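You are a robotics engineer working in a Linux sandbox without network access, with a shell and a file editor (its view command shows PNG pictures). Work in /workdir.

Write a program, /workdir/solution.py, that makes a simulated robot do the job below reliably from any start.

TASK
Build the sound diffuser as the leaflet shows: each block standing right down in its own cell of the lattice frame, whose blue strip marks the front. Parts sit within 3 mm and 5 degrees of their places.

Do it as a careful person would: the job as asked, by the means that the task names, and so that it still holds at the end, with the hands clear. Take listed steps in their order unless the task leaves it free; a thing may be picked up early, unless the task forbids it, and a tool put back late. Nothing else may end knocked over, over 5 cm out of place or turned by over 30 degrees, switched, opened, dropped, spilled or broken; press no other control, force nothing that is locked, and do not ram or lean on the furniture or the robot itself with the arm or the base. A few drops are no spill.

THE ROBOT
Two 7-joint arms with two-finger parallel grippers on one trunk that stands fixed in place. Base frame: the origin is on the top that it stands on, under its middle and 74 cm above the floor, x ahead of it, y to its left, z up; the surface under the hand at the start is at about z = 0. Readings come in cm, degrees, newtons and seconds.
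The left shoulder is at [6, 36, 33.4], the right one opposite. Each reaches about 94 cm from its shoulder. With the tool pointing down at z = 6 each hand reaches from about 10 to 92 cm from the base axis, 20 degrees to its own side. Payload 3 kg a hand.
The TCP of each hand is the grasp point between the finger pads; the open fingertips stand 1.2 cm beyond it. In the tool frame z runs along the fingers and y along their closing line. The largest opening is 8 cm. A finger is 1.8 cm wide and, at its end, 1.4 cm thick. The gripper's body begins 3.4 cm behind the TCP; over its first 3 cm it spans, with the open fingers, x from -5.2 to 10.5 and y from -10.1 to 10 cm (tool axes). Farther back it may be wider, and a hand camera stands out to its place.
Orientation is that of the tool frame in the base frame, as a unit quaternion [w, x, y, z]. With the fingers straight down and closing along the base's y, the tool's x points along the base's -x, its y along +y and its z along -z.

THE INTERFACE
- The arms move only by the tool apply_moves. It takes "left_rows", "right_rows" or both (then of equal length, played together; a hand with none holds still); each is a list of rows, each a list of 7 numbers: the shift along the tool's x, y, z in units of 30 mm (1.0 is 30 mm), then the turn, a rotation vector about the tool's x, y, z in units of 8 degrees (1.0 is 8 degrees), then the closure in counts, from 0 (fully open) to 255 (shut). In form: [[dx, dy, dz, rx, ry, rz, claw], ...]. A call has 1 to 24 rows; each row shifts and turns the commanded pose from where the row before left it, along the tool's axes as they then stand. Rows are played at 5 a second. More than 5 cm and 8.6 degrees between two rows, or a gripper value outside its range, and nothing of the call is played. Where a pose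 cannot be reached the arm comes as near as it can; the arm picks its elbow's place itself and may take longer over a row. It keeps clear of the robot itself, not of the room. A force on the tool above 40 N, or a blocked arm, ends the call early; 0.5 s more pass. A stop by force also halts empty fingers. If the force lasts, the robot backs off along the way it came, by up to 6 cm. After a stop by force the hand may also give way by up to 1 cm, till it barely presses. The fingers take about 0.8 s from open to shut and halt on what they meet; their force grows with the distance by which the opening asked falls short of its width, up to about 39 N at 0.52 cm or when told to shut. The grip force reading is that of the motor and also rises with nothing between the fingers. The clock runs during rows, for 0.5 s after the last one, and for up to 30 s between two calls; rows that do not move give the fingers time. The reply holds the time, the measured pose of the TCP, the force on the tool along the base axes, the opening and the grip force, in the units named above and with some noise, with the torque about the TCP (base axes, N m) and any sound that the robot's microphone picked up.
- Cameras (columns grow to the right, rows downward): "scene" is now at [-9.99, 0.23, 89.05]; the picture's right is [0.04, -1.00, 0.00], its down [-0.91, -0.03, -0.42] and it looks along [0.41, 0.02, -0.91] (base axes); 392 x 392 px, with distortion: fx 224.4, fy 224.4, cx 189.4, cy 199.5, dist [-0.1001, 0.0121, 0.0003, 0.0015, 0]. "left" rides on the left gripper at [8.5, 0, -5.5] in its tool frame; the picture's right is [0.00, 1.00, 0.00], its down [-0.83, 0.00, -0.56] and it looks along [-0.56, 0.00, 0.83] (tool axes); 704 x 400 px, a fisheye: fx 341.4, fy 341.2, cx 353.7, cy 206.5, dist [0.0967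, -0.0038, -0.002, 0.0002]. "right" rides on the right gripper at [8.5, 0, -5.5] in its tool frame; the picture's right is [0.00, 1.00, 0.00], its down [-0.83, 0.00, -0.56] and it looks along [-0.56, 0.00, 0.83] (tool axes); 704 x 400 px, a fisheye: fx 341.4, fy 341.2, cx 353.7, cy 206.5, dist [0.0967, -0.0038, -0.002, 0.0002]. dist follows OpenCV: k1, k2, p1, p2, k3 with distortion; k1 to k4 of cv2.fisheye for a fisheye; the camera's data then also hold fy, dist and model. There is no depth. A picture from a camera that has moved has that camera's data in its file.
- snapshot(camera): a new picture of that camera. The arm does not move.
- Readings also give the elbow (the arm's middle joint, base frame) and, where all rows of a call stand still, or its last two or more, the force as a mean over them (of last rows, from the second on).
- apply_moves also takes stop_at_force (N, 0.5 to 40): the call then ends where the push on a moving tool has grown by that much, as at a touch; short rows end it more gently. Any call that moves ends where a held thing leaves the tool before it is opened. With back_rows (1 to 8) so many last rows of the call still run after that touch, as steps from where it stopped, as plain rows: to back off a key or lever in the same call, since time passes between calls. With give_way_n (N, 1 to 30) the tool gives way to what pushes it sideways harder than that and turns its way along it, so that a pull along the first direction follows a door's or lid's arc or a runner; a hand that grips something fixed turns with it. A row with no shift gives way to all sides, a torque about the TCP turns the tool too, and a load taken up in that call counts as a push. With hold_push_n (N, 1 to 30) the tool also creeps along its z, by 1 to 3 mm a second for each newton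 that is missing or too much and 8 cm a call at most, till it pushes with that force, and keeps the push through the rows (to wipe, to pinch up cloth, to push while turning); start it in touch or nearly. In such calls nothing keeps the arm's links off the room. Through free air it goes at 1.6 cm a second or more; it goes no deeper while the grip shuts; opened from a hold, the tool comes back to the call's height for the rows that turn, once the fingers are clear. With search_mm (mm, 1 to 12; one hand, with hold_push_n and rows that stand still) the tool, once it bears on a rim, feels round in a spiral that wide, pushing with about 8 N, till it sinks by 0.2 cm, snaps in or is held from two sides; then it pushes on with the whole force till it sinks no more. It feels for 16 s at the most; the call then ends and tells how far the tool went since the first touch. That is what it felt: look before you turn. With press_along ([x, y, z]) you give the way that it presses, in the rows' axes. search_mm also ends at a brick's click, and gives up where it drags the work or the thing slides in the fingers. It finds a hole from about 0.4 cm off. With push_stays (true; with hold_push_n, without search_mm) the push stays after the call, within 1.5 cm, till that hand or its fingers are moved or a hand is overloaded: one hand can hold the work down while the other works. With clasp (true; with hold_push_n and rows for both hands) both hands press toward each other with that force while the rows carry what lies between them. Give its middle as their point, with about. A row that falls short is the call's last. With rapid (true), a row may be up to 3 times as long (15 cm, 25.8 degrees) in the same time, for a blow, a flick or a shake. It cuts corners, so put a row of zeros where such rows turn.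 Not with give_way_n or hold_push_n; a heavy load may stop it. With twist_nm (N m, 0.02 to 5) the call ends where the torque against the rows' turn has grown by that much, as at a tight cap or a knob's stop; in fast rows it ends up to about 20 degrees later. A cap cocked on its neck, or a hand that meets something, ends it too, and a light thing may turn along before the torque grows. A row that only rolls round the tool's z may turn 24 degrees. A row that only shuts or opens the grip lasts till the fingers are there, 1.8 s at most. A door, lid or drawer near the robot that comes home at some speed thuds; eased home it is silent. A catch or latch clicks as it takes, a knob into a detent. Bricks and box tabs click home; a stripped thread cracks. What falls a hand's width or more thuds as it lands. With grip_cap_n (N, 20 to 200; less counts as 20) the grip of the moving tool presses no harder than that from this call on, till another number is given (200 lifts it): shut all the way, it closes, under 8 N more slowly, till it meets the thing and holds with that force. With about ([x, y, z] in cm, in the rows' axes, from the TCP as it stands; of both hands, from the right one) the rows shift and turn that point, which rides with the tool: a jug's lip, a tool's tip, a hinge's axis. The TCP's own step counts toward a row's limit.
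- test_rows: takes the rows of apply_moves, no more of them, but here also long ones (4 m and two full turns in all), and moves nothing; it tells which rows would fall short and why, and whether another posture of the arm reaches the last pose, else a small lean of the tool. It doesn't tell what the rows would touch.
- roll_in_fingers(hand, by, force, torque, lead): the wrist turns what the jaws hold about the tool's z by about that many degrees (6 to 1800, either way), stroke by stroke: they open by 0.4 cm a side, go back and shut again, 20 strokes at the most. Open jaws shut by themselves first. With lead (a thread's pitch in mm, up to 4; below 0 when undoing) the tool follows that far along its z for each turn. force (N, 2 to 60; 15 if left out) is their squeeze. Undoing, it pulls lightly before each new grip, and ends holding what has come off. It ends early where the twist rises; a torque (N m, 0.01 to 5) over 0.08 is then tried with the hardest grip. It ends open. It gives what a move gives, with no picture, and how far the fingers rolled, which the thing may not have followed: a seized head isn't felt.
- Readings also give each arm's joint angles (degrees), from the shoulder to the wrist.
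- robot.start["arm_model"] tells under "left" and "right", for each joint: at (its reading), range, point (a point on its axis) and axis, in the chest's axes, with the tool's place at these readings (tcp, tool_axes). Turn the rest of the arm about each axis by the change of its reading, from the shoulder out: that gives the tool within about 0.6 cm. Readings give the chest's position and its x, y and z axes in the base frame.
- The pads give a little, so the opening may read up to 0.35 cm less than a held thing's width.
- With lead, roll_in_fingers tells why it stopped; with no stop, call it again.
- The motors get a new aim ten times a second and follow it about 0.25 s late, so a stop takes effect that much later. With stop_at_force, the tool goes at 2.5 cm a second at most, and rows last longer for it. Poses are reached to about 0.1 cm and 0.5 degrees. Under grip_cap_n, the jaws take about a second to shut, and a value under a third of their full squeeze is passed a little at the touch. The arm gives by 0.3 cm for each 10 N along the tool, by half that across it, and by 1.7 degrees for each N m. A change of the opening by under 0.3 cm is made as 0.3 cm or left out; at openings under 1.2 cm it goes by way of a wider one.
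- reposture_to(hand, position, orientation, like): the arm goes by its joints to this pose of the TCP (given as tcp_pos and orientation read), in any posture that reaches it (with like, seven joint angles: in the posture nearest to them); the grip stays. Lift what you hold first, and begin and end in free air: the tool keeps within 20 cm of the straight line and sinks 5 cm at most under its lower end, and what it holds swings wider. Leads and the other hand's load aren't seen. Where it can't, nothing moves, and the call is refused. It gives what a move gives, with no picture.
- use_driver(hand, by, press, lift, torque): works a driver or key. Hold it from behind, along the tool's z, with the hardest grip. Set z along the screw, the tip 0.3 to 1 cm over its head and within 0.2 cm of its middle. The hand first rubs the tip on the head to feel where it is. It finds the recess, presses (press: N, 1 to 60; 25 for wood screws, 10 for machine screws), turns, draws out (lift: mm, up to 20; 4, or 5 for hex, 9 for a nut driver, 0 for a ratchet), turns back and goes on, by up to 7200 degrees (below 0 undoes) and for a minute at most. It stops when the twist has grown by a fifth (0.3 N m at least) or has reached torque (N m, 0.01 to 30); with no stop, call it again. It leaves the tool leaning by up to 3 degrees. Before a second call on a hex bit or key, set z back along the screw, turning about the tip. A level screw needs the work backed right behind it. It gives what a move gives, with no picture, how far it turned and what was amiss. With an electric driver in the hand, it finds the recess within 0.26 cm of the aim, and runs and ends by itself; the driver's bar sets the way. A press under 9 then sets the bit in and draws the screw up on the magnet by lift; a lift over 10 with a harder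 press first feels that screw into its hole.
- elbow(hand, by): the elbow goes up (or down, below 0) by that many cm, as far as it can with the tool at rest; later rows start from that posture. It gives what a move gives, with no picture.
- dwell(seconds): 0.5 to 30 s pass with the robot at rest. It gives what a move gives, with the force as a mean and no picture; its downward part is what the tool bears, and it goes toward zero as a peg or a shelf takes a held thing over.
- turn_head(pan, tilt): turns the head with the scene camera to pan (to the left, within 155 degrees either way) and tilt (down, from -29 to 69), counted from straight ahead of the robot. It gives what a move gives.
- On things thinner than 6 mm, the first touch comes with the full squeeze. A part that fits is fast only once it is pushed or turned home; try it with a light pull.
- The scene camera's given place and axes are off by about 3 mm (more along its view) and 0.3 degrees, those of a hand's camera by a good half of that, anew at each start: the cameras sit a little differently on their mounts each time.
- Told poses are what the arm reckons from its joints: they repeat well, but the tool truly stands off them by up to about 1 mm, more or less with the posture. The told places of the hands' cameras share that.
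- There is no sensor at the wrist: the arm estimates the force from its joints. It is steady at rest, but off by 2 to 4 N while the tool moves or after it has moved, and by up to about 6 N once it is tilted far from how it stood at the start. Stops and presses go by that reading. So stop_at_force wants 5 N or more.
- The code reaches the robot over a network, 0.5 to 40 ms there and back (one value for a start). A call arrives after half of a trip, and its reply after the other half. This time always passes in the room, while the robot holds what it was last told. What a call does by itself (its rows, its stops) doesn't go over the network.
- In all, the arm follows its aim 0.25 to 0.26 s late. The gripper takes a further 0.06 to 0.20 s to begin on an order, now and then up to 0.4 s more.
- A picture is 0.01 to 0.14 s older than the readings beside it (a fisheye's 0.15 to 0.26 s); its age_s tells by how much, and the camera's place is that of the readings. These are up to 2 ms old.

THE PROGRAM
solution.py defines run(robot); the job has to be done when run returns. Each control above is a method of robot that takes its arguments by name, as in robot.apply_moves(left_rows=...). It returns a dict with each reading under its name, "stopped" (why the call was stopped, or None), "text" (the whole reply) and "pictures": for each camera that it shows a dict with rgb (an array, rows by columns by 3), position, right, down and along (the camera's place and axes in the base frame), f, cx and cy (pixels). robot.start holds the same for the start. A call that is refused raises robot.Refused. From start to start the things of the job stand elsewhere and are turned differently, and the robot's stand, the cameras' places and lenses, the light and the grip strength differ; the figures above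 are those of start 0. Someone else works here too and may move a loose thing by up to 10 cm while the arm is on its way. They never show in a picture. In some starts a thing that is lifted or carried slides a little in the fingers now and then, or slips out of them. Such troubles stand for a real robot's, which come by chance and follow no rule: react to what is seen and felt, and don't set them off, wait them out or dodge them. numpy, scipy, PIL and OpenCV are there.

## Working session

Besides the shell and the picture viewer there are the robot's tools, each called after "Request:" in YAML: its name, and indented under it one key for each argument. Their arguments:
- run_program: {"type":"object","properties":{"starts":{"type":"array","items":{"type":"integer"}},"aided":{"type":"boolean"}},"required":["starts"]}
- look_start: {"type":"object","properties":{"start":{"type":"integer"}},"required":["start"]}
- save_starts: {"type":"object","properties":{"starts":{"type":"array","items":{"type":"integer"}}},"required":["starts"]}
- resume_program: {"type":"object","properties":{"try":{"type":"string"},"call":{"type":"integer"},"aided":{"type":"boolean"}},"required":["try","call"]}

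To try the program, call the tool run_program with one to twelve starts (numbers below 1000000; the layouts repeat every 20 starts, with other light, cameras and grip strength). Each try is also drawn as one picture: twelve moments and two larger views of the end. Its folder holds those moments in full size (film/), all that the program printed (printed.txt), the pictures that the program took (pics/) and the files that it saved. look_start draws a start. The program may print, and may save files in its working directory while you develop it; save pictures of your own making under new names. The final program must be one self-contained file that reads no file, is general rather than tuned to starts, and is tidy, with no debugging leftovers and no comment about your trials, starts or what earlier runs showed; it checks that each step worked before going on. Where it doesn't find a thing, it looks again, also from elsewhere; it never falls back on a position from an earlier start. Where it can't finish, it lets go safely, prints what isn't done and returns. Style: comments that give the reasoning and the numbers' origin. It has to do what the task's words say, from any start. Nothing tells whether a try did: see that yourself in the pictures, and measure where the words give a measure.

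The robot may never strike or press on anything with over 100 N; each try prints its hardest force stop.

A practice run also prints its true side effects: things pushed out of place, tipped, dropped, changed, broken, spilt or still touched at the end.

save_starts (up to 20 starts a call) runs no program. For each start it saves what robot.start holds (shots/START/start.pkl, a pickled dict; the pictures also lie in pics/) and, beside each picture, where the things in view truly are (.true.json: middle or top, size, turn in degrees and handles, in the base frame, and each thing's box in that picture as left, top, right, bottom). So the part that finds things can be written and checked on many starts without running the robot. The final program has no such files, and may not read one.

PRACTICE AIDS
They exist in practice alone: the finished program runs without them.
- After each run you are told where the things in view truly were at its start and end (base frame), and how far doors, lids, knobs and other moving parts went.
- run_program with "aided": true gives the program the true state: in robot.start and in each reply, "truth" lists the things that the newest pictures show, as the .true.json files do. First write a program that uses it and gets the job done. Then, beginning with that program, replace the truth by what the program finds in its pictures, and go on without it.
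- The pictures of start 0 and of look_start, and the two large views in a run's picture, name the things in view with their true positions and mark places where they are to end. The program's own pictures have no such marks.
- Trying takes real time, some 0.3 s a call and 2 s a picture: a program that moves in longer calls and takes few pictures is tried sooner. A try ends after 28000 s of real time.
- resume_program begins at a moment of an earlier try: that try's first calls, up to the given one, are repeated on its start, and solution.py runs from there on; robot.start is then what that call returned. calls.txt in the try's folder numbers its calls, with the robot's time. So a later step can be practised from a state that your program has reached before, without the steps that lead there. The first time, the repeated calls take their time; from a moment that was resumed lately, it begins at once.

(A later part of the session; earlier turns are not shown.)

Request:
run_program:
  starts: [120,116,112,106,109,104]

```text
start 120: the program ran to its end; ended at 1068 s after 687 calls; force stops 0; side effects: none; picture: runs/032_start120/film.png
truly, at the start (base frame, cm): white block middle [2.2, 18.7, 2.3], turned -121.0 degrees; white block middle [12.1, 18.9, 2.3], turned -122.0 degrees; white block middle [12.6, -13.0, 2.3], turned -74.0 degrees; white block middle [14.8, -21.9, 2.3], turned -87.0 degrees; orange block middle [22.0, 25.2, 3.5], turned -84.0 degrees; orange block middle [21.8, 17.6, 3.5], turned -87.0 degrees; orange block middle [21.3, -12.9, 3.5], turned -83.0 degrees; orange block middle [22.5, -20.4, 3.5], turned -94.0 degrees; teal block middle [29.7, 25.2, 4.8], turned -82.0 degrees; teal block middle [28.3, 18.5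, 4.8], turned -83.0 degrees; teal block middle [28.3, -12.7, 4.8], turned -85.0 degrees; teal block middle [30.0, -19.5, 4.8], turned -89.0 degrees; black block middle [38.1, 28.9, 6.0], turned -78.0 degrees; black block middle [37.2, 21.5, 6.0], turned -89.0 degrees; black block middle [35.3, -12.1, 6.0], turned -87.0 degrees; black block middle [36.9, -24.1, 6.0], turned -67.0 degrees
truly, at the end (base frame, cm): white block middle [22.8, 9.0, 3.8], turned 180.0 degrees; white block middle [18.4, 0.2, 3.8], turned -90.0 degrees; white block middle [31.6, 4.6, 3.8], turned 0.0 degrees; white block middle [27.1, -4.1, 3.8], turned -90.0 degrees; orange block middle [31.5, -4.2, 5.0], turned 180.0 degrees; orange block middle [18.4, 9.1, 5.0], turned -90.0 degrees; orange block middle [27.1, 4.7, 5.0], turned 90.0 degrees; orange block middle [22.7, 0.3, 5.0], turned -91.0 degrees; teal block middle [27.1, 0.2, 6.3], turned -180.0 degrees; teal block middle [18.3, 4.6, 6.3], turned -90.0 degrees; teal block middle [22.7, -4.1, 6.3], turned 0.0 degrees; teal block middle [31.5, 9.1, 6.3], turned -90.0 degrees; black block middle [27.2, 9.1, 7.5], turned 0.0 degrees; black block middle [22.8, 4.7, 7.5], turned 0.0 degrees; black block middle [18.4, -4.1, 7.5], turned 0.0 degrees; black block middle [31.6, 0.3, 7.5], turned 90.0 degrees

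start 116: the program ran to its end; ended at 1129 s after 718 calls; force stops 0; side effects: none; picture: runs/032_start116/film.png
truly, at the start (base frame, cm): white block middle [18.8, 25.4, 2.3], turned -107.0 degrees; white block middle [12.8, 5.5, 2.3], turned -54.0 degrees; white block middle [8.2, -5.3, 2.3], turned -86.0 degrees; white block middle [21.4, -18.7, 2.3], turned -92.0 degrees; orange block middle [26.4, 25.1, 3.5], turned -80.0 degrees; orange block middle [26.5, 18.9, 3.5], turned -100.0 degrees; orange block middle [27.2, -13.1, 3.5], turned -88.0 degrees; orange block middle [27.4, -24.1, 3.5], turned -105.0 degrees; teal block middle [34.2, 24.3, 4.8], turned -70.0 degrees; teal block middle [33.7, 18.2, 4.8], turned -94.0 degrees; teal block middle [34.1, -13.3, 4.8], turned -89.0 degrees; teal block middle [34.0, -24.2, 4.8], turned -73.0 degrees; black block middle [42.9, 27.9, 6.0], turned -120.0 degrees; black block middle [40.7, 20.8, 6.0], turned -83.0 degrees; black block middle [41.8, -13.3, 6.0], turned -86.0 degrees; black block middle [41.5, -23.2, 6.0], turned -70.0 degrees
truly, at the end (base frame, cm): white block middle [27.8, 9.1, 3.8], turned 180.0 degrees; white block middle [36.6, 4.6, 3.8], turned -180.0 degrees; white block middle [32.3, -4.1, 3.8], turned 90.0 degrees; white block middle [23.4, 0.3, 3.8], turned 0.0 degrees; orange block middle [23.4, 9.1, 5.0], turned 0.0 degrees; orange block middle [36.7, -4.2, 5.0], turned -90.0 degrees; orange block middle [27.8, 0.3, 5.0], turned -91.0 degrees; orange block middle [32.2, 4.7, 5.0], turned 90.0 degrees; teal block middle [23.4, 4.7, 6.3], turned -90.0 degrees; teal block middle [32.3, 0.2, 6.3], turned 180.0 degrees; teal block middle [27.8, -4.2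, 6.3], turned 0.0 degrees; teal block middle [36.6, 9.1, 6.3], turned 0.0 degrees; black block middle [36.7, 0.3, 7.5], turned -90.0 degrees; black block middle [27.8, 4.6, 7.5], turned 0.0 degrees; black block middle [23.4, -4.1, 7.5], turned 0.0 degrees; black block middle [32.2, 9.0, 7.5], turned 90.0 degrees

start 112: the program ran to its end; ended at 1429 s after 933 calls; force stops 0; side effects: none; picture: runs/032_start112/film.png
truly, at the start (base frame, cm): white block middle [13.9, 10.6, 2.3], turned -99.0 degrees; white block middle [23.8, 12.4, 2.3], turned -74.0 degrees; white block middle [23.9, -17.9, 2.3], turned -73.0 degrees; white block middle [19.7, -26.7, 2.3], turned -117.0 degrees; orange block middle [33.4, 24.7, 3.5], turned -85.0 degrees; orange block middle [30.9, 15.9, 3.5], turned -80.0 degrees; orange block middle [30.9, -17.8, 3.5], turned -90.0 degrees; orange block middle [31.6, -27.7, 3.5], turned -107.0 degrees; teal block middle [40.5, 22.4, 4.8], turned -94.0 degrees; teal block middle [38.2, 14.7, 4.8], turned -84.0 degrees; teal block middle [40.3, -18.8, 4.8], turned -94.0 degrees; teal block middle [38.2, -24.6, 4.8], turned -100.0 degrees; black block middle [51.1, 21.4, 6.0], turned -73.0 degrees; black block middle [46.0, 12.5, 6.0], turned -85.0 degrees; black block middle [46.6, -18.1, 6.0], turned -91.0 degrees; black block middle [46.1, -27.8, 6.0], turned -85.0 degrees
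truly, at the end (base frame, cm): white block middle [41.6, -0.3, 3.8], turned -90.0 degrees; white block middle [28.4, -4.7, 3.8], turned -180.0 degrees; white block middle [32.8, 4.1, 3.8], turned 0.0 degrees; white block middle [37.3, -9.1, 3.8], turned -90.0 degrees; orange block middle [41.7, -9.1, 5.0], turned -91.0 degrees; orange block middle [37.3, -0.3, 5.0], turned -90.0 degrees; orange block middle [28.4, 4.1, 5.0], turned 90.0 degrees; orange block middle [32.9, -4.7, 5.0], turned -90.0 degrees; teal block middle [32.8, -9.1, 6.3], turned 180.0 degrees; teal block middle [41.6, 4.1, 6.3], turned -90.0 degrees; teal block middle [37.2, -4.7, 6.3], turned 0.0 degrees; teal block middle [28.5, -0.4, 6.3], turned -90.0 degrees; black block middle [28.4, -9.1, 7.5], turned 1.0 degrees; black block middle [41.6, -4.7, 7.5], turned -180.0 degrees; black block middle [32.8, -0.3, 7.5], turned 0.0 degrees; black block middle [37.2, 4.1, 7.5], turned 0.0 degrees
With 8 blocks in: the block slipped out of the fingers. Looking again.
With 9 blocks in: the block slipped out of the fingers. Looking again.

start 106: the program ran to its end; ended at 972 s after 637 calls; force stops 0; side effects: none; picture: runs/032_start106/film.png
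truly, at the start (base frame, cm): white block middle [18.4, 3.1, 2.3], turned -116.0 degrees; white block middle [25.0, 9.9, 2.3], turned -87.0 degrees; white block middle [19.2, -25.1, 2.3], turned -102.0 degrees; white block middle [23.9, -32.5, 2.3], turned -110.0 degrees; orange block middle [31.6, 15.7, 3.5], turned -99.0 degrees; orange block middle [34.1, 8.8, 3.5], turned -78.0 degrees; orange block middle [31.9, -23.2, 3.5], turned -73.0 degrees; orange block middle [31.2, -30.4, 3.5], turned -126.0 degrees; teal block middle [37.8, 15.6, 4.8], turned -92.0 degrees; teal block middle [40.4, 10.1, 4.8], turned -96.0 degrees; teal block middle [41.0, -24.2, 4.8], turned -88.0 degrees; teal block middle [40.2, -33.9, 4.8], turned -74.0 degrees; black block middle [36.4, 21.9, 6.0], turned -109.0 degrees; black block middle [46.7, 13.0, 6.0], turned -87.0 degrees; black block middle [47.0, -22.9, 6.0], turned -89.0 degrees; black block middle [49.2, -32.9, 6.0], turned -95.0 degrees
truly, at the end (base frame, cm): white block middle [28.4, -9.7, 3.8], turned 180.0 degrees; white block middle [41.5, -5.3, 3.8], turned 0.0 degrees; white block middle [32.8, -0.8, 3.8], turned 180.0 degrees; white block middle [37.1, -14.0, 3.8], turned 0.0 degrees; orange block middle [28.4, -0.8, 5.0], turned -91.0 degrees; orange block middle [41.6, -14.0, 5.0], turned -90.0 degrees; orange block middle [32.7, -9.6, 5.0], turned -90.0 degrees; orange block middle [37.2, -5.2, 5.0], turned 90.0 degrees; teal block middle [32.8, -14.1, 6.3], turned -90.0 degrees; teal block middle [37.1, -9.7, 6.3], turned 180.0 degrees; teal block middle [28.3, -5.3, 6.3], turned 0.0 degrees; teal block middle [41.6, -0.8, 6.3], turned 0.0 degrees; black block middle [28.4, -14.0, 7.5], turned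 179.0 degrees; black block middle [32.8, -5.2, 7.5], turned -1.0 degrees; black block middle [41.6, -9.6, 7.5], turned 180.0 degrees; black block middle [37.2, -0.8, 7.5], turned 0.0 degrees

start 109: the program ran to its end; ended at 1043 s after 725 calls; force stops 0; side effects: none; picture: runs/032_start109/film.png
truly, at the start (base frame, cm): white block middle [17.0, 22.9, 2.3], turned -79.0 degrees; white block middle [15.4, 15.0, 2.3], turned -82.0 degrees; white block middle [14.1, 2.2, 2.3], turned -59.0 degrees; white block middle [21.2, -10.0, 2.3], turned -54.0 degrees; orange block middle [32.4, 33.3, 3.5], turned -107.0 degrees; orange block middle [32.1, 24.7, 3.5], turned -105.0 degrees; orange block middle [30.5, -7.5, 3.5], turned -90.0 degrees; orange block middle [31.3, -17.4, 3.5], turned -124.0 degrees; teal block middle [38.9, 33.9, 4.8], turned -79.0 degrees; teal block middle [38.5, 26.8, 4.8], turned -87.0 degrees; teal block middle [40.2, -8.9, 4.8], turned -87.0 degrees; teal block middle [45.6, -17.0, 4.8], turned -92.0 degrees; black block middle [46.1, 30.5, 6.0], turned -115.0 degrees; black block middle [47.6, 23.5, 6.0], turned -90.0 degrees; black block middle [47.1, -8.8, 6.0], turned -102.0 degrees; black block middle [54.3, -12.0, 6.0], turned -111.0 degrees
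truly, at the end (base frame, cm): white block middle [41.6, 9.7, 3.8], turned -90.0 degrees; white block middle [28.4, 5.3, 3.8], turned -90.0 degrees; white block middle [32.7, 14.1, 3.8], turned 0.0 degrees; white block middle [37.2, 0.9, 3.8], turned 0.0 degrees; orange block middle [37.2, 9.7, 5.0], turned 91.0 degrees; orange block middle [41.6, 0.9, 5.0], turned -90.0 degrees; orange block middle [28.4, 14.1, 5.0], turned 90.0 degrees; orange block middle [32.8, 5.3, 5.0], turned 0.0 degrees; teal block middle [37.2, 5.3, 6.3], turned 180.0 degrees; teal block middle [28.4, 9.7, 6.3], turned -91.0 degrees; teal block middle [41.6, 14.1, 6.3], turned -1.0 degrees; teal block middle [32.8, 0.9, 6.3], turned -90.0 degrees; black block middle [37.2, 14.1, 7.5], turned -89.0 degrees; black block middle [28.4, 0.9, 7.5], turned 180.0 degrees; black block middle [41.6, 5.4, 7.5], turned -90.0 degrees; black block middle [32.8, 9.7, 7.5], turned 0.0 degrees
With 0 blocks in: the block is not where it was. Looking again.

start 104: the program ran to its end; ended at 985 s after 649 calls; force stops 0; side effects: none; picture: runs/032_start104/film.png
truly, at the start (base frame, cm): white block middle [21.3, 26.2, 2.3], turned -49.0 degrees; white block middle [20.3, 19.4, 2.3], turned -86.0 degrees; white block middle [18.5, -8.8, 2.3], turned -82.0 degrees; white block middle [25.8, -19.6, 2.3], turned -65.0 degrees; orange block middle [32.4, 24.8, 3.5], turned -83.0 degrees; orange block middle [31.6, 18.3, 3.5], turned -81.0 degrees; orange block middle [32.2, -13.1, 3.5], turned -88.0 degrees; orange block middle [32.3, -25.2, 3.5], turned 175.0 degrees; teal block middle [45.6, 25.2, 4.8], turned -99.0 degrees; teal block middle [38.3, 22.7, 4.8], turned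 -91.0 degrees; teal block middle [37.8, -13.6, 4.8], turned -93.0 degrees; teal block middle [38.7, -24.8, 4.8], turned -87.0 degrees; black block middle [41.6, 31.6, 6.0], turned -87.0 degrees; black block middle [45.3, 17.6, 6.0], turned -92.0 degrees; black block middle [46.6, -12.5, 6.0], turned -99.0 degrees; black block middle [46.3, -21.2, 6.0], turned -54.0 degrees
truly, at the end (base frame, cm): white block middle [41.6, 4.7, 3.8], turned -90.0 degrees; white block middle [37.2, -4.1, 3.8], turned -180.0 degrees; white block middle [28.4, 0.3, 3.8], turned 0.0 degrees; white block middle [32.9, 9.1, 3.8], turned -90.0 degrees; orange block middle [41.7, -4.1, 5.0], turned -90.0 degrees; orange block middle [28.5, 9.1, 5.0], turned 0.0 degrees; orange block middle [32.8, 0.3, 5.0], turned -90.0 degrees; orange block middle [37.3, 4.7, 5.0], turned 180.0 degrees; teal block middle [28.4, 4.7, 6.3], turned -90.0 degrees; teal block middle [37.3, 0.3, 6.3], turned -90.0 degrees; teal block middle [32.8, -4.1, 6.3], turned 0.0 degrees; teal block middle [41.7, 9.1, 6.3], turned 0.0 degrees; black block middle [41.7, 0.3, 7.5], turned 0.0 degrees; black block middle [32.8, 4.7, 7.5], turned 0.0 degrees; black block middle [28.4, -4.1, 7.5], turned 0.0 degrees; black block middle [37.3, 9.1, 7.5], turned 90.0 degrees
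```

```bash
cd /workdir; cmp solution.py final_v2.py
```

```text
(no output)
```

Request:
run_program:
  starts: [105,107,108,113,115,117,118,110]

```text
start 105: the program ran to its end; ended at 1143 s after 751 calls; force stops 0; side effects: none; picture: runs/033_start105/film.png
truly, at the start (base frame, cm): white block middle [25.0, 23.1, 2.3], turned -95.0 degrees; white block middle [22.0, 11.2, 2.3], turned -68.0 degrees; white block middle [15.4, -6.1, 2.3], turned -99.0 degrees; white block middle [24.9, -27.5, 2.3], turned -78.0 degrees; orange block middle [33.8, 24.7, 3.5], turned -94.0 degrees; orange block middle [32.2, 16.1, 3.5], turned -69.0 degrees; orange block middle [33.0, -19.1, 3.5], turned -89.0 degrees; orange block middle [32.1, -24.8, 3.5], turned -99.0 degrees; teal block middle [40.8, 24.5, 4.8], turned -95.0 degrees; teal block middle [38.6, 16.4, 4.8], turned -85.0 degrees; teal block middle [38.7, -17.0, 4.8], turned -12.0 degrees; teal block middle [38.4, -25.2, 4.8], turned -108.0 degrees; black block middle [48.0, 20.8, 6.0], turned -80.0 degrees; black block middle [45.5, 14.9, 6.0], turned -92.0 degrees; black block middle [47.7, -19.1, 6.0], turned -91.0 degrees; black block middle [47.6, -27.2, 6.0], turned -101.0 degrees
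truly, at the end (base frame, cm): white block middle [32.8, 4.1, 3.8], turned 180.0 degrees; white block middle [37.2, -9.1, 3.8], turned -180.0 degrees; white block middle [41.6, -0.2, 3.8], turned 0.0 degrees; white block middle [28.4, -4.7, 3.8], turned 0.0 degrees; orange block middle [28.4, 4.1, 5.0], turned -90.0 degrees; orange block middle [32.9, -4.7, 5.0], turned -90.0 degrees; orange block middle [41.6, -9.0, 5.0], turned -179.0 degrees; orange block middle [37.2, -0.3, 5.0], turned -90.0 degrees; teal block middle [37.2, -4.7, 6.3], turned 180.0 degrees; teal block middle [28.4, -0.3, 6.3], turned 180.0 degrees; teal block middle [32.8, -9.1, 6.3], turned 90.0 degrees; teal block middle [41.6, 4.2, 6.3], turned -179.0 degrees; black block middle [32.8, -0.3, 7.5], turned 0.0 degrees; black block middle [37.2, 4.1, 7.5], turned 0.0 degrees; black block middle [41.6, -4.7, 7.5], turned -180.0 degrees; black block middle [28.4, -9.1, 7.5], turned 0.0 degrees
With 4 blocks in: the block slipped out of the fingers. Looking again.

start 107: the program ran to its end; ended at 1103 s after 716 calls; force stops 0; side effects: none; picture: runs/033_start107/film.png
truly, at the start (base frame, cm): white block middle [18.4, 11.1, 2.3], turned -55.0 degrees; white block middle [17.8, 4.3, 2.3], turned -96.0 degrees; white block middle [14.2, -13.4, 2.3], turned -108.0 degrees; white block middle [13.9, -22.4, 2.3], turned -127.0 degrees; orange block middle [33.1, 23.8, 3.5], turned -56.0 degrees; orange block middle [31.3, 14.5, 3.5], turned -98.0 degrees; orange block middle [33.0, -18.4, 3.5], turned -105.0 degrees; orange block middle [32.1, -26.6, 3.5], turned -97.0 degrees; teal block middle [39.7, 19.5, 4.8], turned -91.0 degrees; teal block middle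 [39.4, 13.5, 4.8], turned -88.0 degrees; teal block middle [45.3, -19.3, 4.8], turned -82.0 degrees; teal block middle [39.0, -27.8, 4.8], turned -56.0 degrees; black block middle [42.5, 25.9, 6.0], turned -95.0 degrees; black block middle [47.0, 13.6, 6.0], turned -80.0 degrees; black block middle [52.5, -17.9, 6.0], turned -82.0 degrees; black block middle [46.6, -25.6, 6.0], turned -107.0 degrees
truly, at the end (base frame, cm): white block middle [28.4, -4.7, 3.8], turned -90.0 degrees; white block middle [32.8, 4.1, 3.8], turned -90.0 degrees; white block middle [37.2, -9.1, 3.8], turned -90.0 degrees; orange block middle [37.2, -0.4, 5.0], turned 0.0 degrees; orange block middle [28.4, 4.1, 5.0], turned 90.0 degrees; orange block middle [32.8, -4.7, 5.0], turned 91.0 degrees; orange block middle [41.6, -9.1, 5.0], turned -90.0 degrees; teal block middle [41.5, 4.1, 6.3], turned -89.0 degrees; teal block middle [28.4, -0.3, 6.3], turned -180.0 degrees; teal block middle [37.2, -4.7, 6.3], turned -90.0 degrees; teal block middle [32.8, -9.1, 6.3], turned 0.0 degrees; black block middle [37.2, 4.1, 7.5], turned 1.0 degrees; black block middle [28.4, -9.1, 7.5], turned 1.0 degrees; black block middle [41.6, -4.8, 7.5], turned -90.0 degrees; black block middle [32.8, -0.4, 7.5], turned 1.0 degrees; lattice frame middle [34.5, -2.5, 1.8], turned -90.0 degrees
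With 7 blocks in: the block is not where it was. Looking again.

start 108: the program ran to its end; ended at 1133 s after 750 calls; force stops 0; side effects: none; picture: runs/033_start108/film.png
truly, at the start (base frame, cm): white block middle [23.5, 21.9, 2.3], turned -104.0 degrees; white block middle [17.1, 4.8, 2.3], turned -69.0 degrees; white block middle [13.2, -10.4, 2.3], turned -122.0 degrees; white block middle [19.4, -27.0, 2.3], turned -120.0 degrees; orange block middle [31.0, 20.6, 3.5], turned -112.0 degrees; orange block middle [31.4, 14.5, 3.5], turned -90.0 degrees; orange block middle [33.1, -18.9, 3.5], turned -88.0 degrees; orange block middle [32.3, -24.8, 3.5], turned -93.0 degrees; teal block middle [41.0, 26.2, 4.8], turned 98.0 degrees; teal block middle [40.4, 14.9, 4.8], turned -102.0 degrees; teal block middle [39.1, -18.5, 4.8], turned -82.0 degrees; teal block middle [38.7, -29.8, 4.8], turned -85.0 degrees; black block middle [47.4, 20.8, 6.0], turned -92.0 degrees; black block middle [47.6, 14.5, 6.0], turned -86.0 degrees; black block middle [46.8, -17.4, 6.0], turned -86.0 degrees; black block middle [45.9, -28.0, 6.0], turned -78.0 degrees
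truly, at the end (base frame, cm): white block middle [28.3, -4.7, 3.8], turned -180.0 degrees; white block middle [32.8, 4.1, 3.8], turned 0.0 degrees; white block middle [37.1, -9.0, 3.8], turned -90.0 degrees; orange block middle [41.5, -9.1, 5.0], turned -90.0 degrees; orange block middle [37.2, -0.2, 5.0], turned 180.0 degrees; orange block middle [28.4, 4.1, 5.0], turned -90.0 degrees; orange block middle [32.8, -4.7, 5.0], turned 180.0 degrees; teal block middle [32.7, -9.1, 6.3], turned 90.0 degrees; teal block middle [41.5, 4.2, 6.3], turned -180.0 degrees; teal block middle [28.3, -0.3, 6.3], turned 0.0 degrees; teal block middle [37.1, -4.7, 6.3], turned 0.0 degrees; black block middle [32.8, -0.3, 7.5], turned 0.0 degrees; black block middle [37.2, 4.2, 7.5], turned 0.0 degrees; black block middle [28.4, -9.1, 7.5], turned 1.0 degrees; black block middle [41.5, -4.7, 7.5], turned 180.0 degrees; lattice frame middle [34.5, -2.5, 1.8], turned -90.0 degrees
With 1 blocks in: the block is not where it was. Looking again.

start 113: the program ran to its end; ended at 1376 s after 828 calls; force stops 0; side effects: gt neck pickup was pushed out of place; picture: runs/033_start113/film.png
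truly, at the start (base frame, cm): white block middle [17.7, 24.2, 2.3], turned -61.0 degrees; white block middle [15.7, 11.4, 2.3], turned -66.0 degrees; white block middle [17.6, -4.3, 2.3], turned -115.0 degrees; white block middle [20.7, -13.6, 2.3], turned -76.0 degrees; orange block middle [31.0, 24.5, 3.5], turned -82.0 degrees; orange block middle [31.7, 18.4, 3.5], turned -91.0 degrees; orange block middle [31.8, -13.1, 3.5], turned -97.0 degrees; orange block middle [31.6, -21.2, 3.5], turned -94.0 degrees; teal block middle [38.1, 29.7, 4.8], turned -102.0 degrees; teal block middle [39.9, 18.5, 4.8], turned -92.0 degrees; teal block middle [39.6, -13.9, 4.8], turned -80.0 degrees; teal block middle [43.6, -20.0, 4.8], turned -86.0 degrees; black block middle [46.4, 26.9, 6.0], turned -81.0 degrees; black block middle [46.1, 19.6, 6.0], turned -91.0 degrees; black block middle [46.4, -13.1, 6.0], turned -100.0 degrees; black block middle [41.4, -26.1, 6.0], turned -62.0 degrees
truly, at the end (base frame, cm): white block middle [32.8, 9.1, 3.8], turned -90.0 degrees; white block middle [43.4, 50.8, 1.9], turned -116.0 degrees; white block middle [41.6, 4.7, 3.8], turned 180.0 degrees; white block middle [28.4, 0.4, 3.8], turned 0.0 degrees; orange block middle [31.0, 24.5, 3.5], turned -82.0 degrees; orange block middle [31.7, 18.4, 3.5], turned -91.0 degrees; orange block middle [31.8, -13.1, 3.5], turned -97.0 degrees; orange block middle [31.6, -21.2, 3.5], turned -94.0 degrees; teal block middle [38.1, 29.7, 4.8], turned -102.0 degrees; teal block middle [39.9, 18.5, 4.8], turned -92.0 degrees; teal block middle [39.6, -13.9, 4.8], turned -80.0 degrees; teal block middle [26.7, 36.1, 4.8], turned -59.0 degrees; black block middle [46.4, 26.9, 6.0],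 turned -81.0 degrees; black block middle [46.1, 19.6, 6.0], turned -91.0 degrees; black block middle [46.4, -13.1, 6.0], turned -100.0 degrees; black block middle [5.9, 15.0, 6.0], turned 0.0 degrees
With 0 blocks in: the block slipped out of the fingers. Looking again.
With 0 blocks in: the block slipped out of the fingers. Looking again.
With 0 blocks in: the block is not where it was. Looking again.
With 1 blocks in: the block slipped out of the fingers. Looking again.
With 3 blocks in: no white block can be taken. Looking again.
With 3 blocks in: no white block can be taken. Looking again.
With 3 blocks in: no white block can be taken. Looking again.
With 3 blocks in: no white block can be taken. Looking again.
With 3 blocks in: no white block can be taken. Looking again.
With 3 blocks in: no white block can be taken. Looking again.
With 3 blocks in: no white block can be taken. Looking again.
With 3 blocks in: no white block can be taken. Looking again.
With 3 blocks in: no white block can be taken. Looking again.
With 3 blocks in: no white block can be taken. Looking again.
Not done (no block could be brought to its cell). Blocks that are not in their cells: white, orange, orange, orange, orange, teal, teal, teal, teal, black, black, black, black.

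start 115: the program ran to its end; ended at 1198 s after 790 calls; force stops 0; side effects: none; picture: runs/033_start115/film.png
truly, at the start (base frame, cm): white block middle [18.2, 9.8, 2.3], turned -123.0 degrees; white block middle [24.7, 15.3, 2.3], turned -105.0 degrees; white block middle [15.6, -8.9, 2.3], turned -64.0 degrees; white block middle [18.0, -21.8, 2.3], turned -59.0 degrees; orange block middle [31.9, 19.6, 3.5], turned -80.0 degrees; orange block middle [33.1, 12.6, 3.5], turned -95.0 degrees; orange block middle [32.1, -20.3, 3.5], turned -93.0 degrees; orange block middle [32.9, -26.8, 3.5], turned -98.0 degrees; teal block middle [40.5, 23.5, 4.8], turned -83.0 degrees; teal block middle [41.0, 17.7, 4.8], turned -93.0 degrees; teal block middle [38.9, -19.0, 4.8], turned -88.0 degrees; teal block middle [42.3, -25.3, 4.8], turned -72.0 degrees; black block middle [33.0, 27.0, 6.0], turned -96.0 degrees; black block middle [48.2, 16.1, 6.0], turned -97.0 degrees; black block middle [46.4, -18.6, 6.0], turned -83.0 degrees; black block middle [52.0, -25.8, 6.0], turned -73.0 degrees
truly, at the end (base frame, cm): white block middle [28.4, -4.7, 3.8], turned -90.0 degrees; white block middle [41.6, -0.4, 3.8], turned -180.0 degrees; white block middle [37.2, -9.1, 3.8], turned -90.0 degrees; white block middle [32.8, 4.1, 3.8], turned 0.0 degrees; orange block middle [41.6, -9.1, 5.0], turned -90.0 degrees; orange block middle [32.8, -4.7, 5.0], turned 179.0 degrees; orange block middle [37.1, -0.3, 5.0], turned 90.0 degrees; orange block middle [28.4, 4.1, 5.0], turned -180.0 degrees; teal block middle [32.8, -9.2, 6.3], turned -90.0 degrees; teal block middle [41.6, 4.1, 6.3], turned 180.0 degrees; teal block middle [37.2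, -4.8, 6.3], turned 0.0 degrees; teal block middle [28.4, -0.3, 6.3], turned -90.0 degrees; black block middle [41.6, -4.7, 7.5], turned 90.0 degrees; black block middle [32.8, -0.3, 7.5], turned 0.0 degrees; black block middle [37.1, 4.1, 7.5], turned 0.0 degrees; black block middle [28.4, -9.1, 7.5], turned 90.0 degrees
With 7 blocks in: the block slipped out of the fingers. Looking again.

start 117: the program ran to its end; ended at 1249 s after 811 calls; force stops 0; side effects: none; picture: runs/033_start117/film.png
truly, at the start (base frame, cm): white block middle [23.5, 26.5, 2.3], turned -52.0 degrees; white block middle [17.0, 5.8, 2.3], turned -61.0 degrees; white block middle [16.6, -11.0, 2.3], turned -81.0 degrees; white block middle [24.7, -12.6, 2.3], turned -84.0 degrees; orange block middle [32.2, 27.6, 3.5], turned -102.0 degrees; orange block middle [32.0, 19.2, 3.5], turned -83.0 degrees; orange block middle [30.6, -13.1, 3.5], turned -81.0 degrees; orange block middle [31.1, -22.7, 3.5], turned -79.0 degrees; teal block middle [38.6, 25.3, 4.8], turned -86.0 degrees; teal block middle [39.6, 18.8, 4.8], turned -92.0 degrees; teal block middle [40.1, -13.2, 4.8], turned -94.0 degrees; teal block middle [37.9, -18.8, 4.8], turned -88.0 degrees; black block middle [45.4, 25.7, 6.0], turned -81.0 degrees; black block middle [45.8, 18.8, 6.0], turned -88.0 degrees; black block middle [46.0, -14.0, 6.0], turned -88.0 degrees; black block middle [45.7, -20.2, 6.0], turned -65.0 degrees
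truly, at the end (base frame, cm): white block middle [28.4, 0.3, 3.8], turned -90.0 degrees; white block middle [41.6, 4.6, 3.8], turned -180.0 degrees; white block middle [32.8, 9.1, 3.8], turned 0.0 degrees; white block middle [37.1, -4.1, 3.8], turned 0.0 degrees; orange block middle [32.7, 0.2, 5.0], turned -90.0 degrees; orange block middle [41.6, -4.2, 5.0], turned -180.0 degrees; orange block middle [28.4, 9.0, 5.0], turned 90.0 degrees; orange block middle [37.1, 4.7, 5.0], turned 90.0 degrees; teal block middle [32.7, -4.1, 6.3], turned -90.0 degrees; teal block middle [41.6, 9.1, 6.3], turned 180.0 degrees; teal block middle [28.4, 4.7, 6.3], turned -90.0 degrees; teal block middle [37.2, 0.3, 6.3], turned 0.0 degrees; black block middle [28.4, -4.1, 7.5], turned 0.0 degrees; black block middle [32.7, 4.7, 7.5], turned 0.0 degrees; black block middle [37.1, 9.1, 7.5], turned 0.0 degrees; black block middle [41.5, 0.3, 7.5], turned 90.0 degrees
With 3 blocks in: the block is not where it was. Looking again.

start 118: the program ran to its end; ended at 1805 s after 1095 calls; force stops 0; side effects: none; picture: runs/033_start118/film.png
truly, at the start (base frame, cm): white block middle [22.3, 15.1, 2.3], turned -54.0 degrees; white block middle [16.1, 4.5, 2.3], turned -89.0 degrees; white block middle [13.0, -11.5, 2.3], turned -60.0 degrees; white block middle [21.5, -24.9, 2.3], turned -60.0 degrees; orange block middle [30.9, 16.4, 3.5], turned -86.0 degrees; orange block middle [31.9, 7.9, 3.5], turned -76.0 degrees; orange block middle [30.6, -22.8, 3.5], turned -89.0 degrees; orange block middle [32.6, -34.0, 3.5], turned -69.0 degrees; teal block middle [38.6, 18.1, 4.8], turned -85.0 degrees; teal block middle [38.5, 8.6, 4.8], turned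 -87.0 degrees; teal block middle [38.1, -22.3, 4.8], turned -89.0 degrees; teal block middle [39.8, -28.8, 4.8], turned -84.0 degrees; black block middle [46.5, 16.9, 6.0], turned -94.0 degrees; black block middle [46.5, 9.7, 6.0], turned -84.0 degrees; black block middle [45.5, -23.2, 6.0], turned -87.0 degrees; black block middle [40.4, -36.7, 6.0], turned -63.0 degrees
truly, at the end (base frame, cm): white block middle [37.2, -14.2, 3.8], turned 180.0 degrees; white block middle [41.6, -5.3, 3.8], turned -180.0 degrees; white block middle [28.4, -9.7, 3.8], turned 90.0 degrees; white block middle [32.9, -0.9, 3.8], turned 0.0 degrees; orange block middle [37.2, -5.3, 5.0], turned 0.0 degrees; orange block middle [28.5, -0.8, 5.0], turned -90.0 degrees; orange block middle [32.8, -9.7, 5.0], turned -90.0 degrees; orange block middle [41.6, -14.1, 5.0], turned 0.0 degrees; teal block middle [28.4, -5.2, 6.3], turned 180.0 degrees; teal block middle [41.6, -0.9, 6.3], turned -180.0 degrees; teal block middle [37.2, -9.8, 6.3], turned 0.0 degrees; teal block middle [32.8, -14.1, 6.3], turned -90.0 degrees; black block middle [37.2, -0.9, 7.5], turned -91.0 degrees; black block middle [32.8, -5.3, 7.5], turned 90.0 degrees; black block middle [28.4, -14.1, 7.5], turned 180.0 degrees; black block middle [41.6, -9.8, 7.5], turned -90.0 degrees
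With 4 blocks in: the block is not where it was. Looking again.
With 12 blocks in: the block slipped out of the fingers. Looking again.
With 12 blocks in: the block is not where it was. Looking again.

start 110: the program ran to its end; ended at 1058 s after 680 calls; force stops 0; side effects: none; picture: runs/033_start110/film.png
truly, at the start (base frame, cm): white block middle [22.2, 28.6, 2.3], turned -106.0 degrees; white block middle [14.9, 16.6, 2.3], turned -73.0 degrees; white block middle [21.0, -13.9, 2.3], turned -89.0 degrees; white block middle [11.9, -17.2, 2.3], turned -106.0 degrees; orange block middle [29.7, 24.5, 3.5], turned -100.0 degrees; orange block middle [26.0, 18.4, 3.5], turned -83.0 degrees; orange block middle [28.7, -13.0, 3.5], turned -89.0 degrees; orange block middle [27.9, -19.3, 3.5], turned -80.0 degrees; teal block middle [36.3, 24.7, 4.8], turned -96.0 degrees; teal block middle [34.3, 18.1, 4.8], turned -92.0 degrees; teal block middle [34.9, -13.3, 4.8], turned -80.0 degrees; teal block middle [35.0, -23.2, 4.8], turned -89.0 degrees; black block middle [42.5, 27.8, 6.0], turned -72.0 degrees; black block middle [40.4, 18.7, 6.0], turned -76.0 degrees; black block middle [42.9, -12.9, 6.0], turned 32.0 degrees; black block middle [45.8, -22.2, 6.0], turned -116.0 degrees
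truly, at the end (base frame, cm): white block middle [32.3, -4.1, 3.8], turned -180.0 degrees; white block middle [23.4, 0.3, 3.8], turned 1.0 degrees; white block middle [27.9, 9.2, 3.8], turned 0.0 degrees; white block middle [36.7, 4.7, 3.8], turned -90.0 degrees; orange block middle [32.2, 4.7, 5.0], turned -91.0 degrees; orange block middle [23.5, 9.2, 5.0], turned 90.0 degrees; orange block middle [36.6, -4.1, 5.0], turned -90.0 degrees; orange block middle [27.8, 0.3, 5.0], turned -179.0 degrees; teal block middle [32.2, 0.4, 6.3], turned -180.0 degrees; teal block middle [27.8, -4.1, 6.3], turned -90.0 degrees; teal block middle [23.4, 4.8, 6.3], turned 0.0 degrees; teal block middle [36.6, 9.1, 6.3], turned 180.0 degrees; black block middle [36.6, 0.4, 7.5], turned -180.0 degrees; black block middle [27.8, 4.7, 7.5], turned 90.0 degrees; black block middle [32.2, 9.1, 7.5], turned -90.0 degrees; black block middle [23.4, -4.1, 7.5], turned -180.0 degrees
```

```bash
cd /workdir; cmp solution.py final_v2.py && echo same; wc solution.py; ls runs | tail -20; ls runs/033_start113 runs/033_start113/film; cat runs/033_start113/printed.txt
```

```text
same
 1548  9774 80395 solution.py
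029_start100
029_start1030
029_start1080
029_start1260
030_start100
031_start100
032_start104
032_start106
032_start109
032_start112
032_start116
032_start120
033_start105
033_start107
033_start108
033_start110
033_start113
033_start115
033_start117
033_start118
runs/033_start113:
calls.txt
film
film.png
pics
printed.txt
solution.py

runs/033_start113/film:
00_0s.png
01_36s.png
02_71s.png
03_144s.png
04_213s.png
05_314s.png
06_444s.png
07_614s.png
08_835s.png
09_1029s.png
10_1204s.png
11_1376s.png
With 0 blocks in: the block slipped out of the fingers. Looking again.
With 0 blocks in: the block slipped out of the fingers. Looking again.
With 0 blocks in: the block is not where it was. Looking again.
With 1 blocks in: the block slipped out of the fingers. Looking again.
With 3 blocks in: no white block can be taken. Looking again.
With 3 blocks in: no white block can be taken. Looking again.
With 3 blocks in: no white block can be taken. Looking again.
With 3 blocks in: no white block can be taken. Looking again.
With 3 blocks in: no white block can be taken. Looking again.
With 3 blocks in: no white block can be taken. Looking again.
With 3 blocks in: no white block can be taken. Looking again.
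With 3 blocks in: no white block can be taken. Looking again.
With 3 blocks in: no white block can be taken. Looking again.
With 3 blocks in: no white block can be taken. Looking again.
Not done (no block could be brought to its cell). Blocks that are not in their cells: white, orange, orange, orange, orange, teal, teal, teal, teal, black, black, black, black.
```

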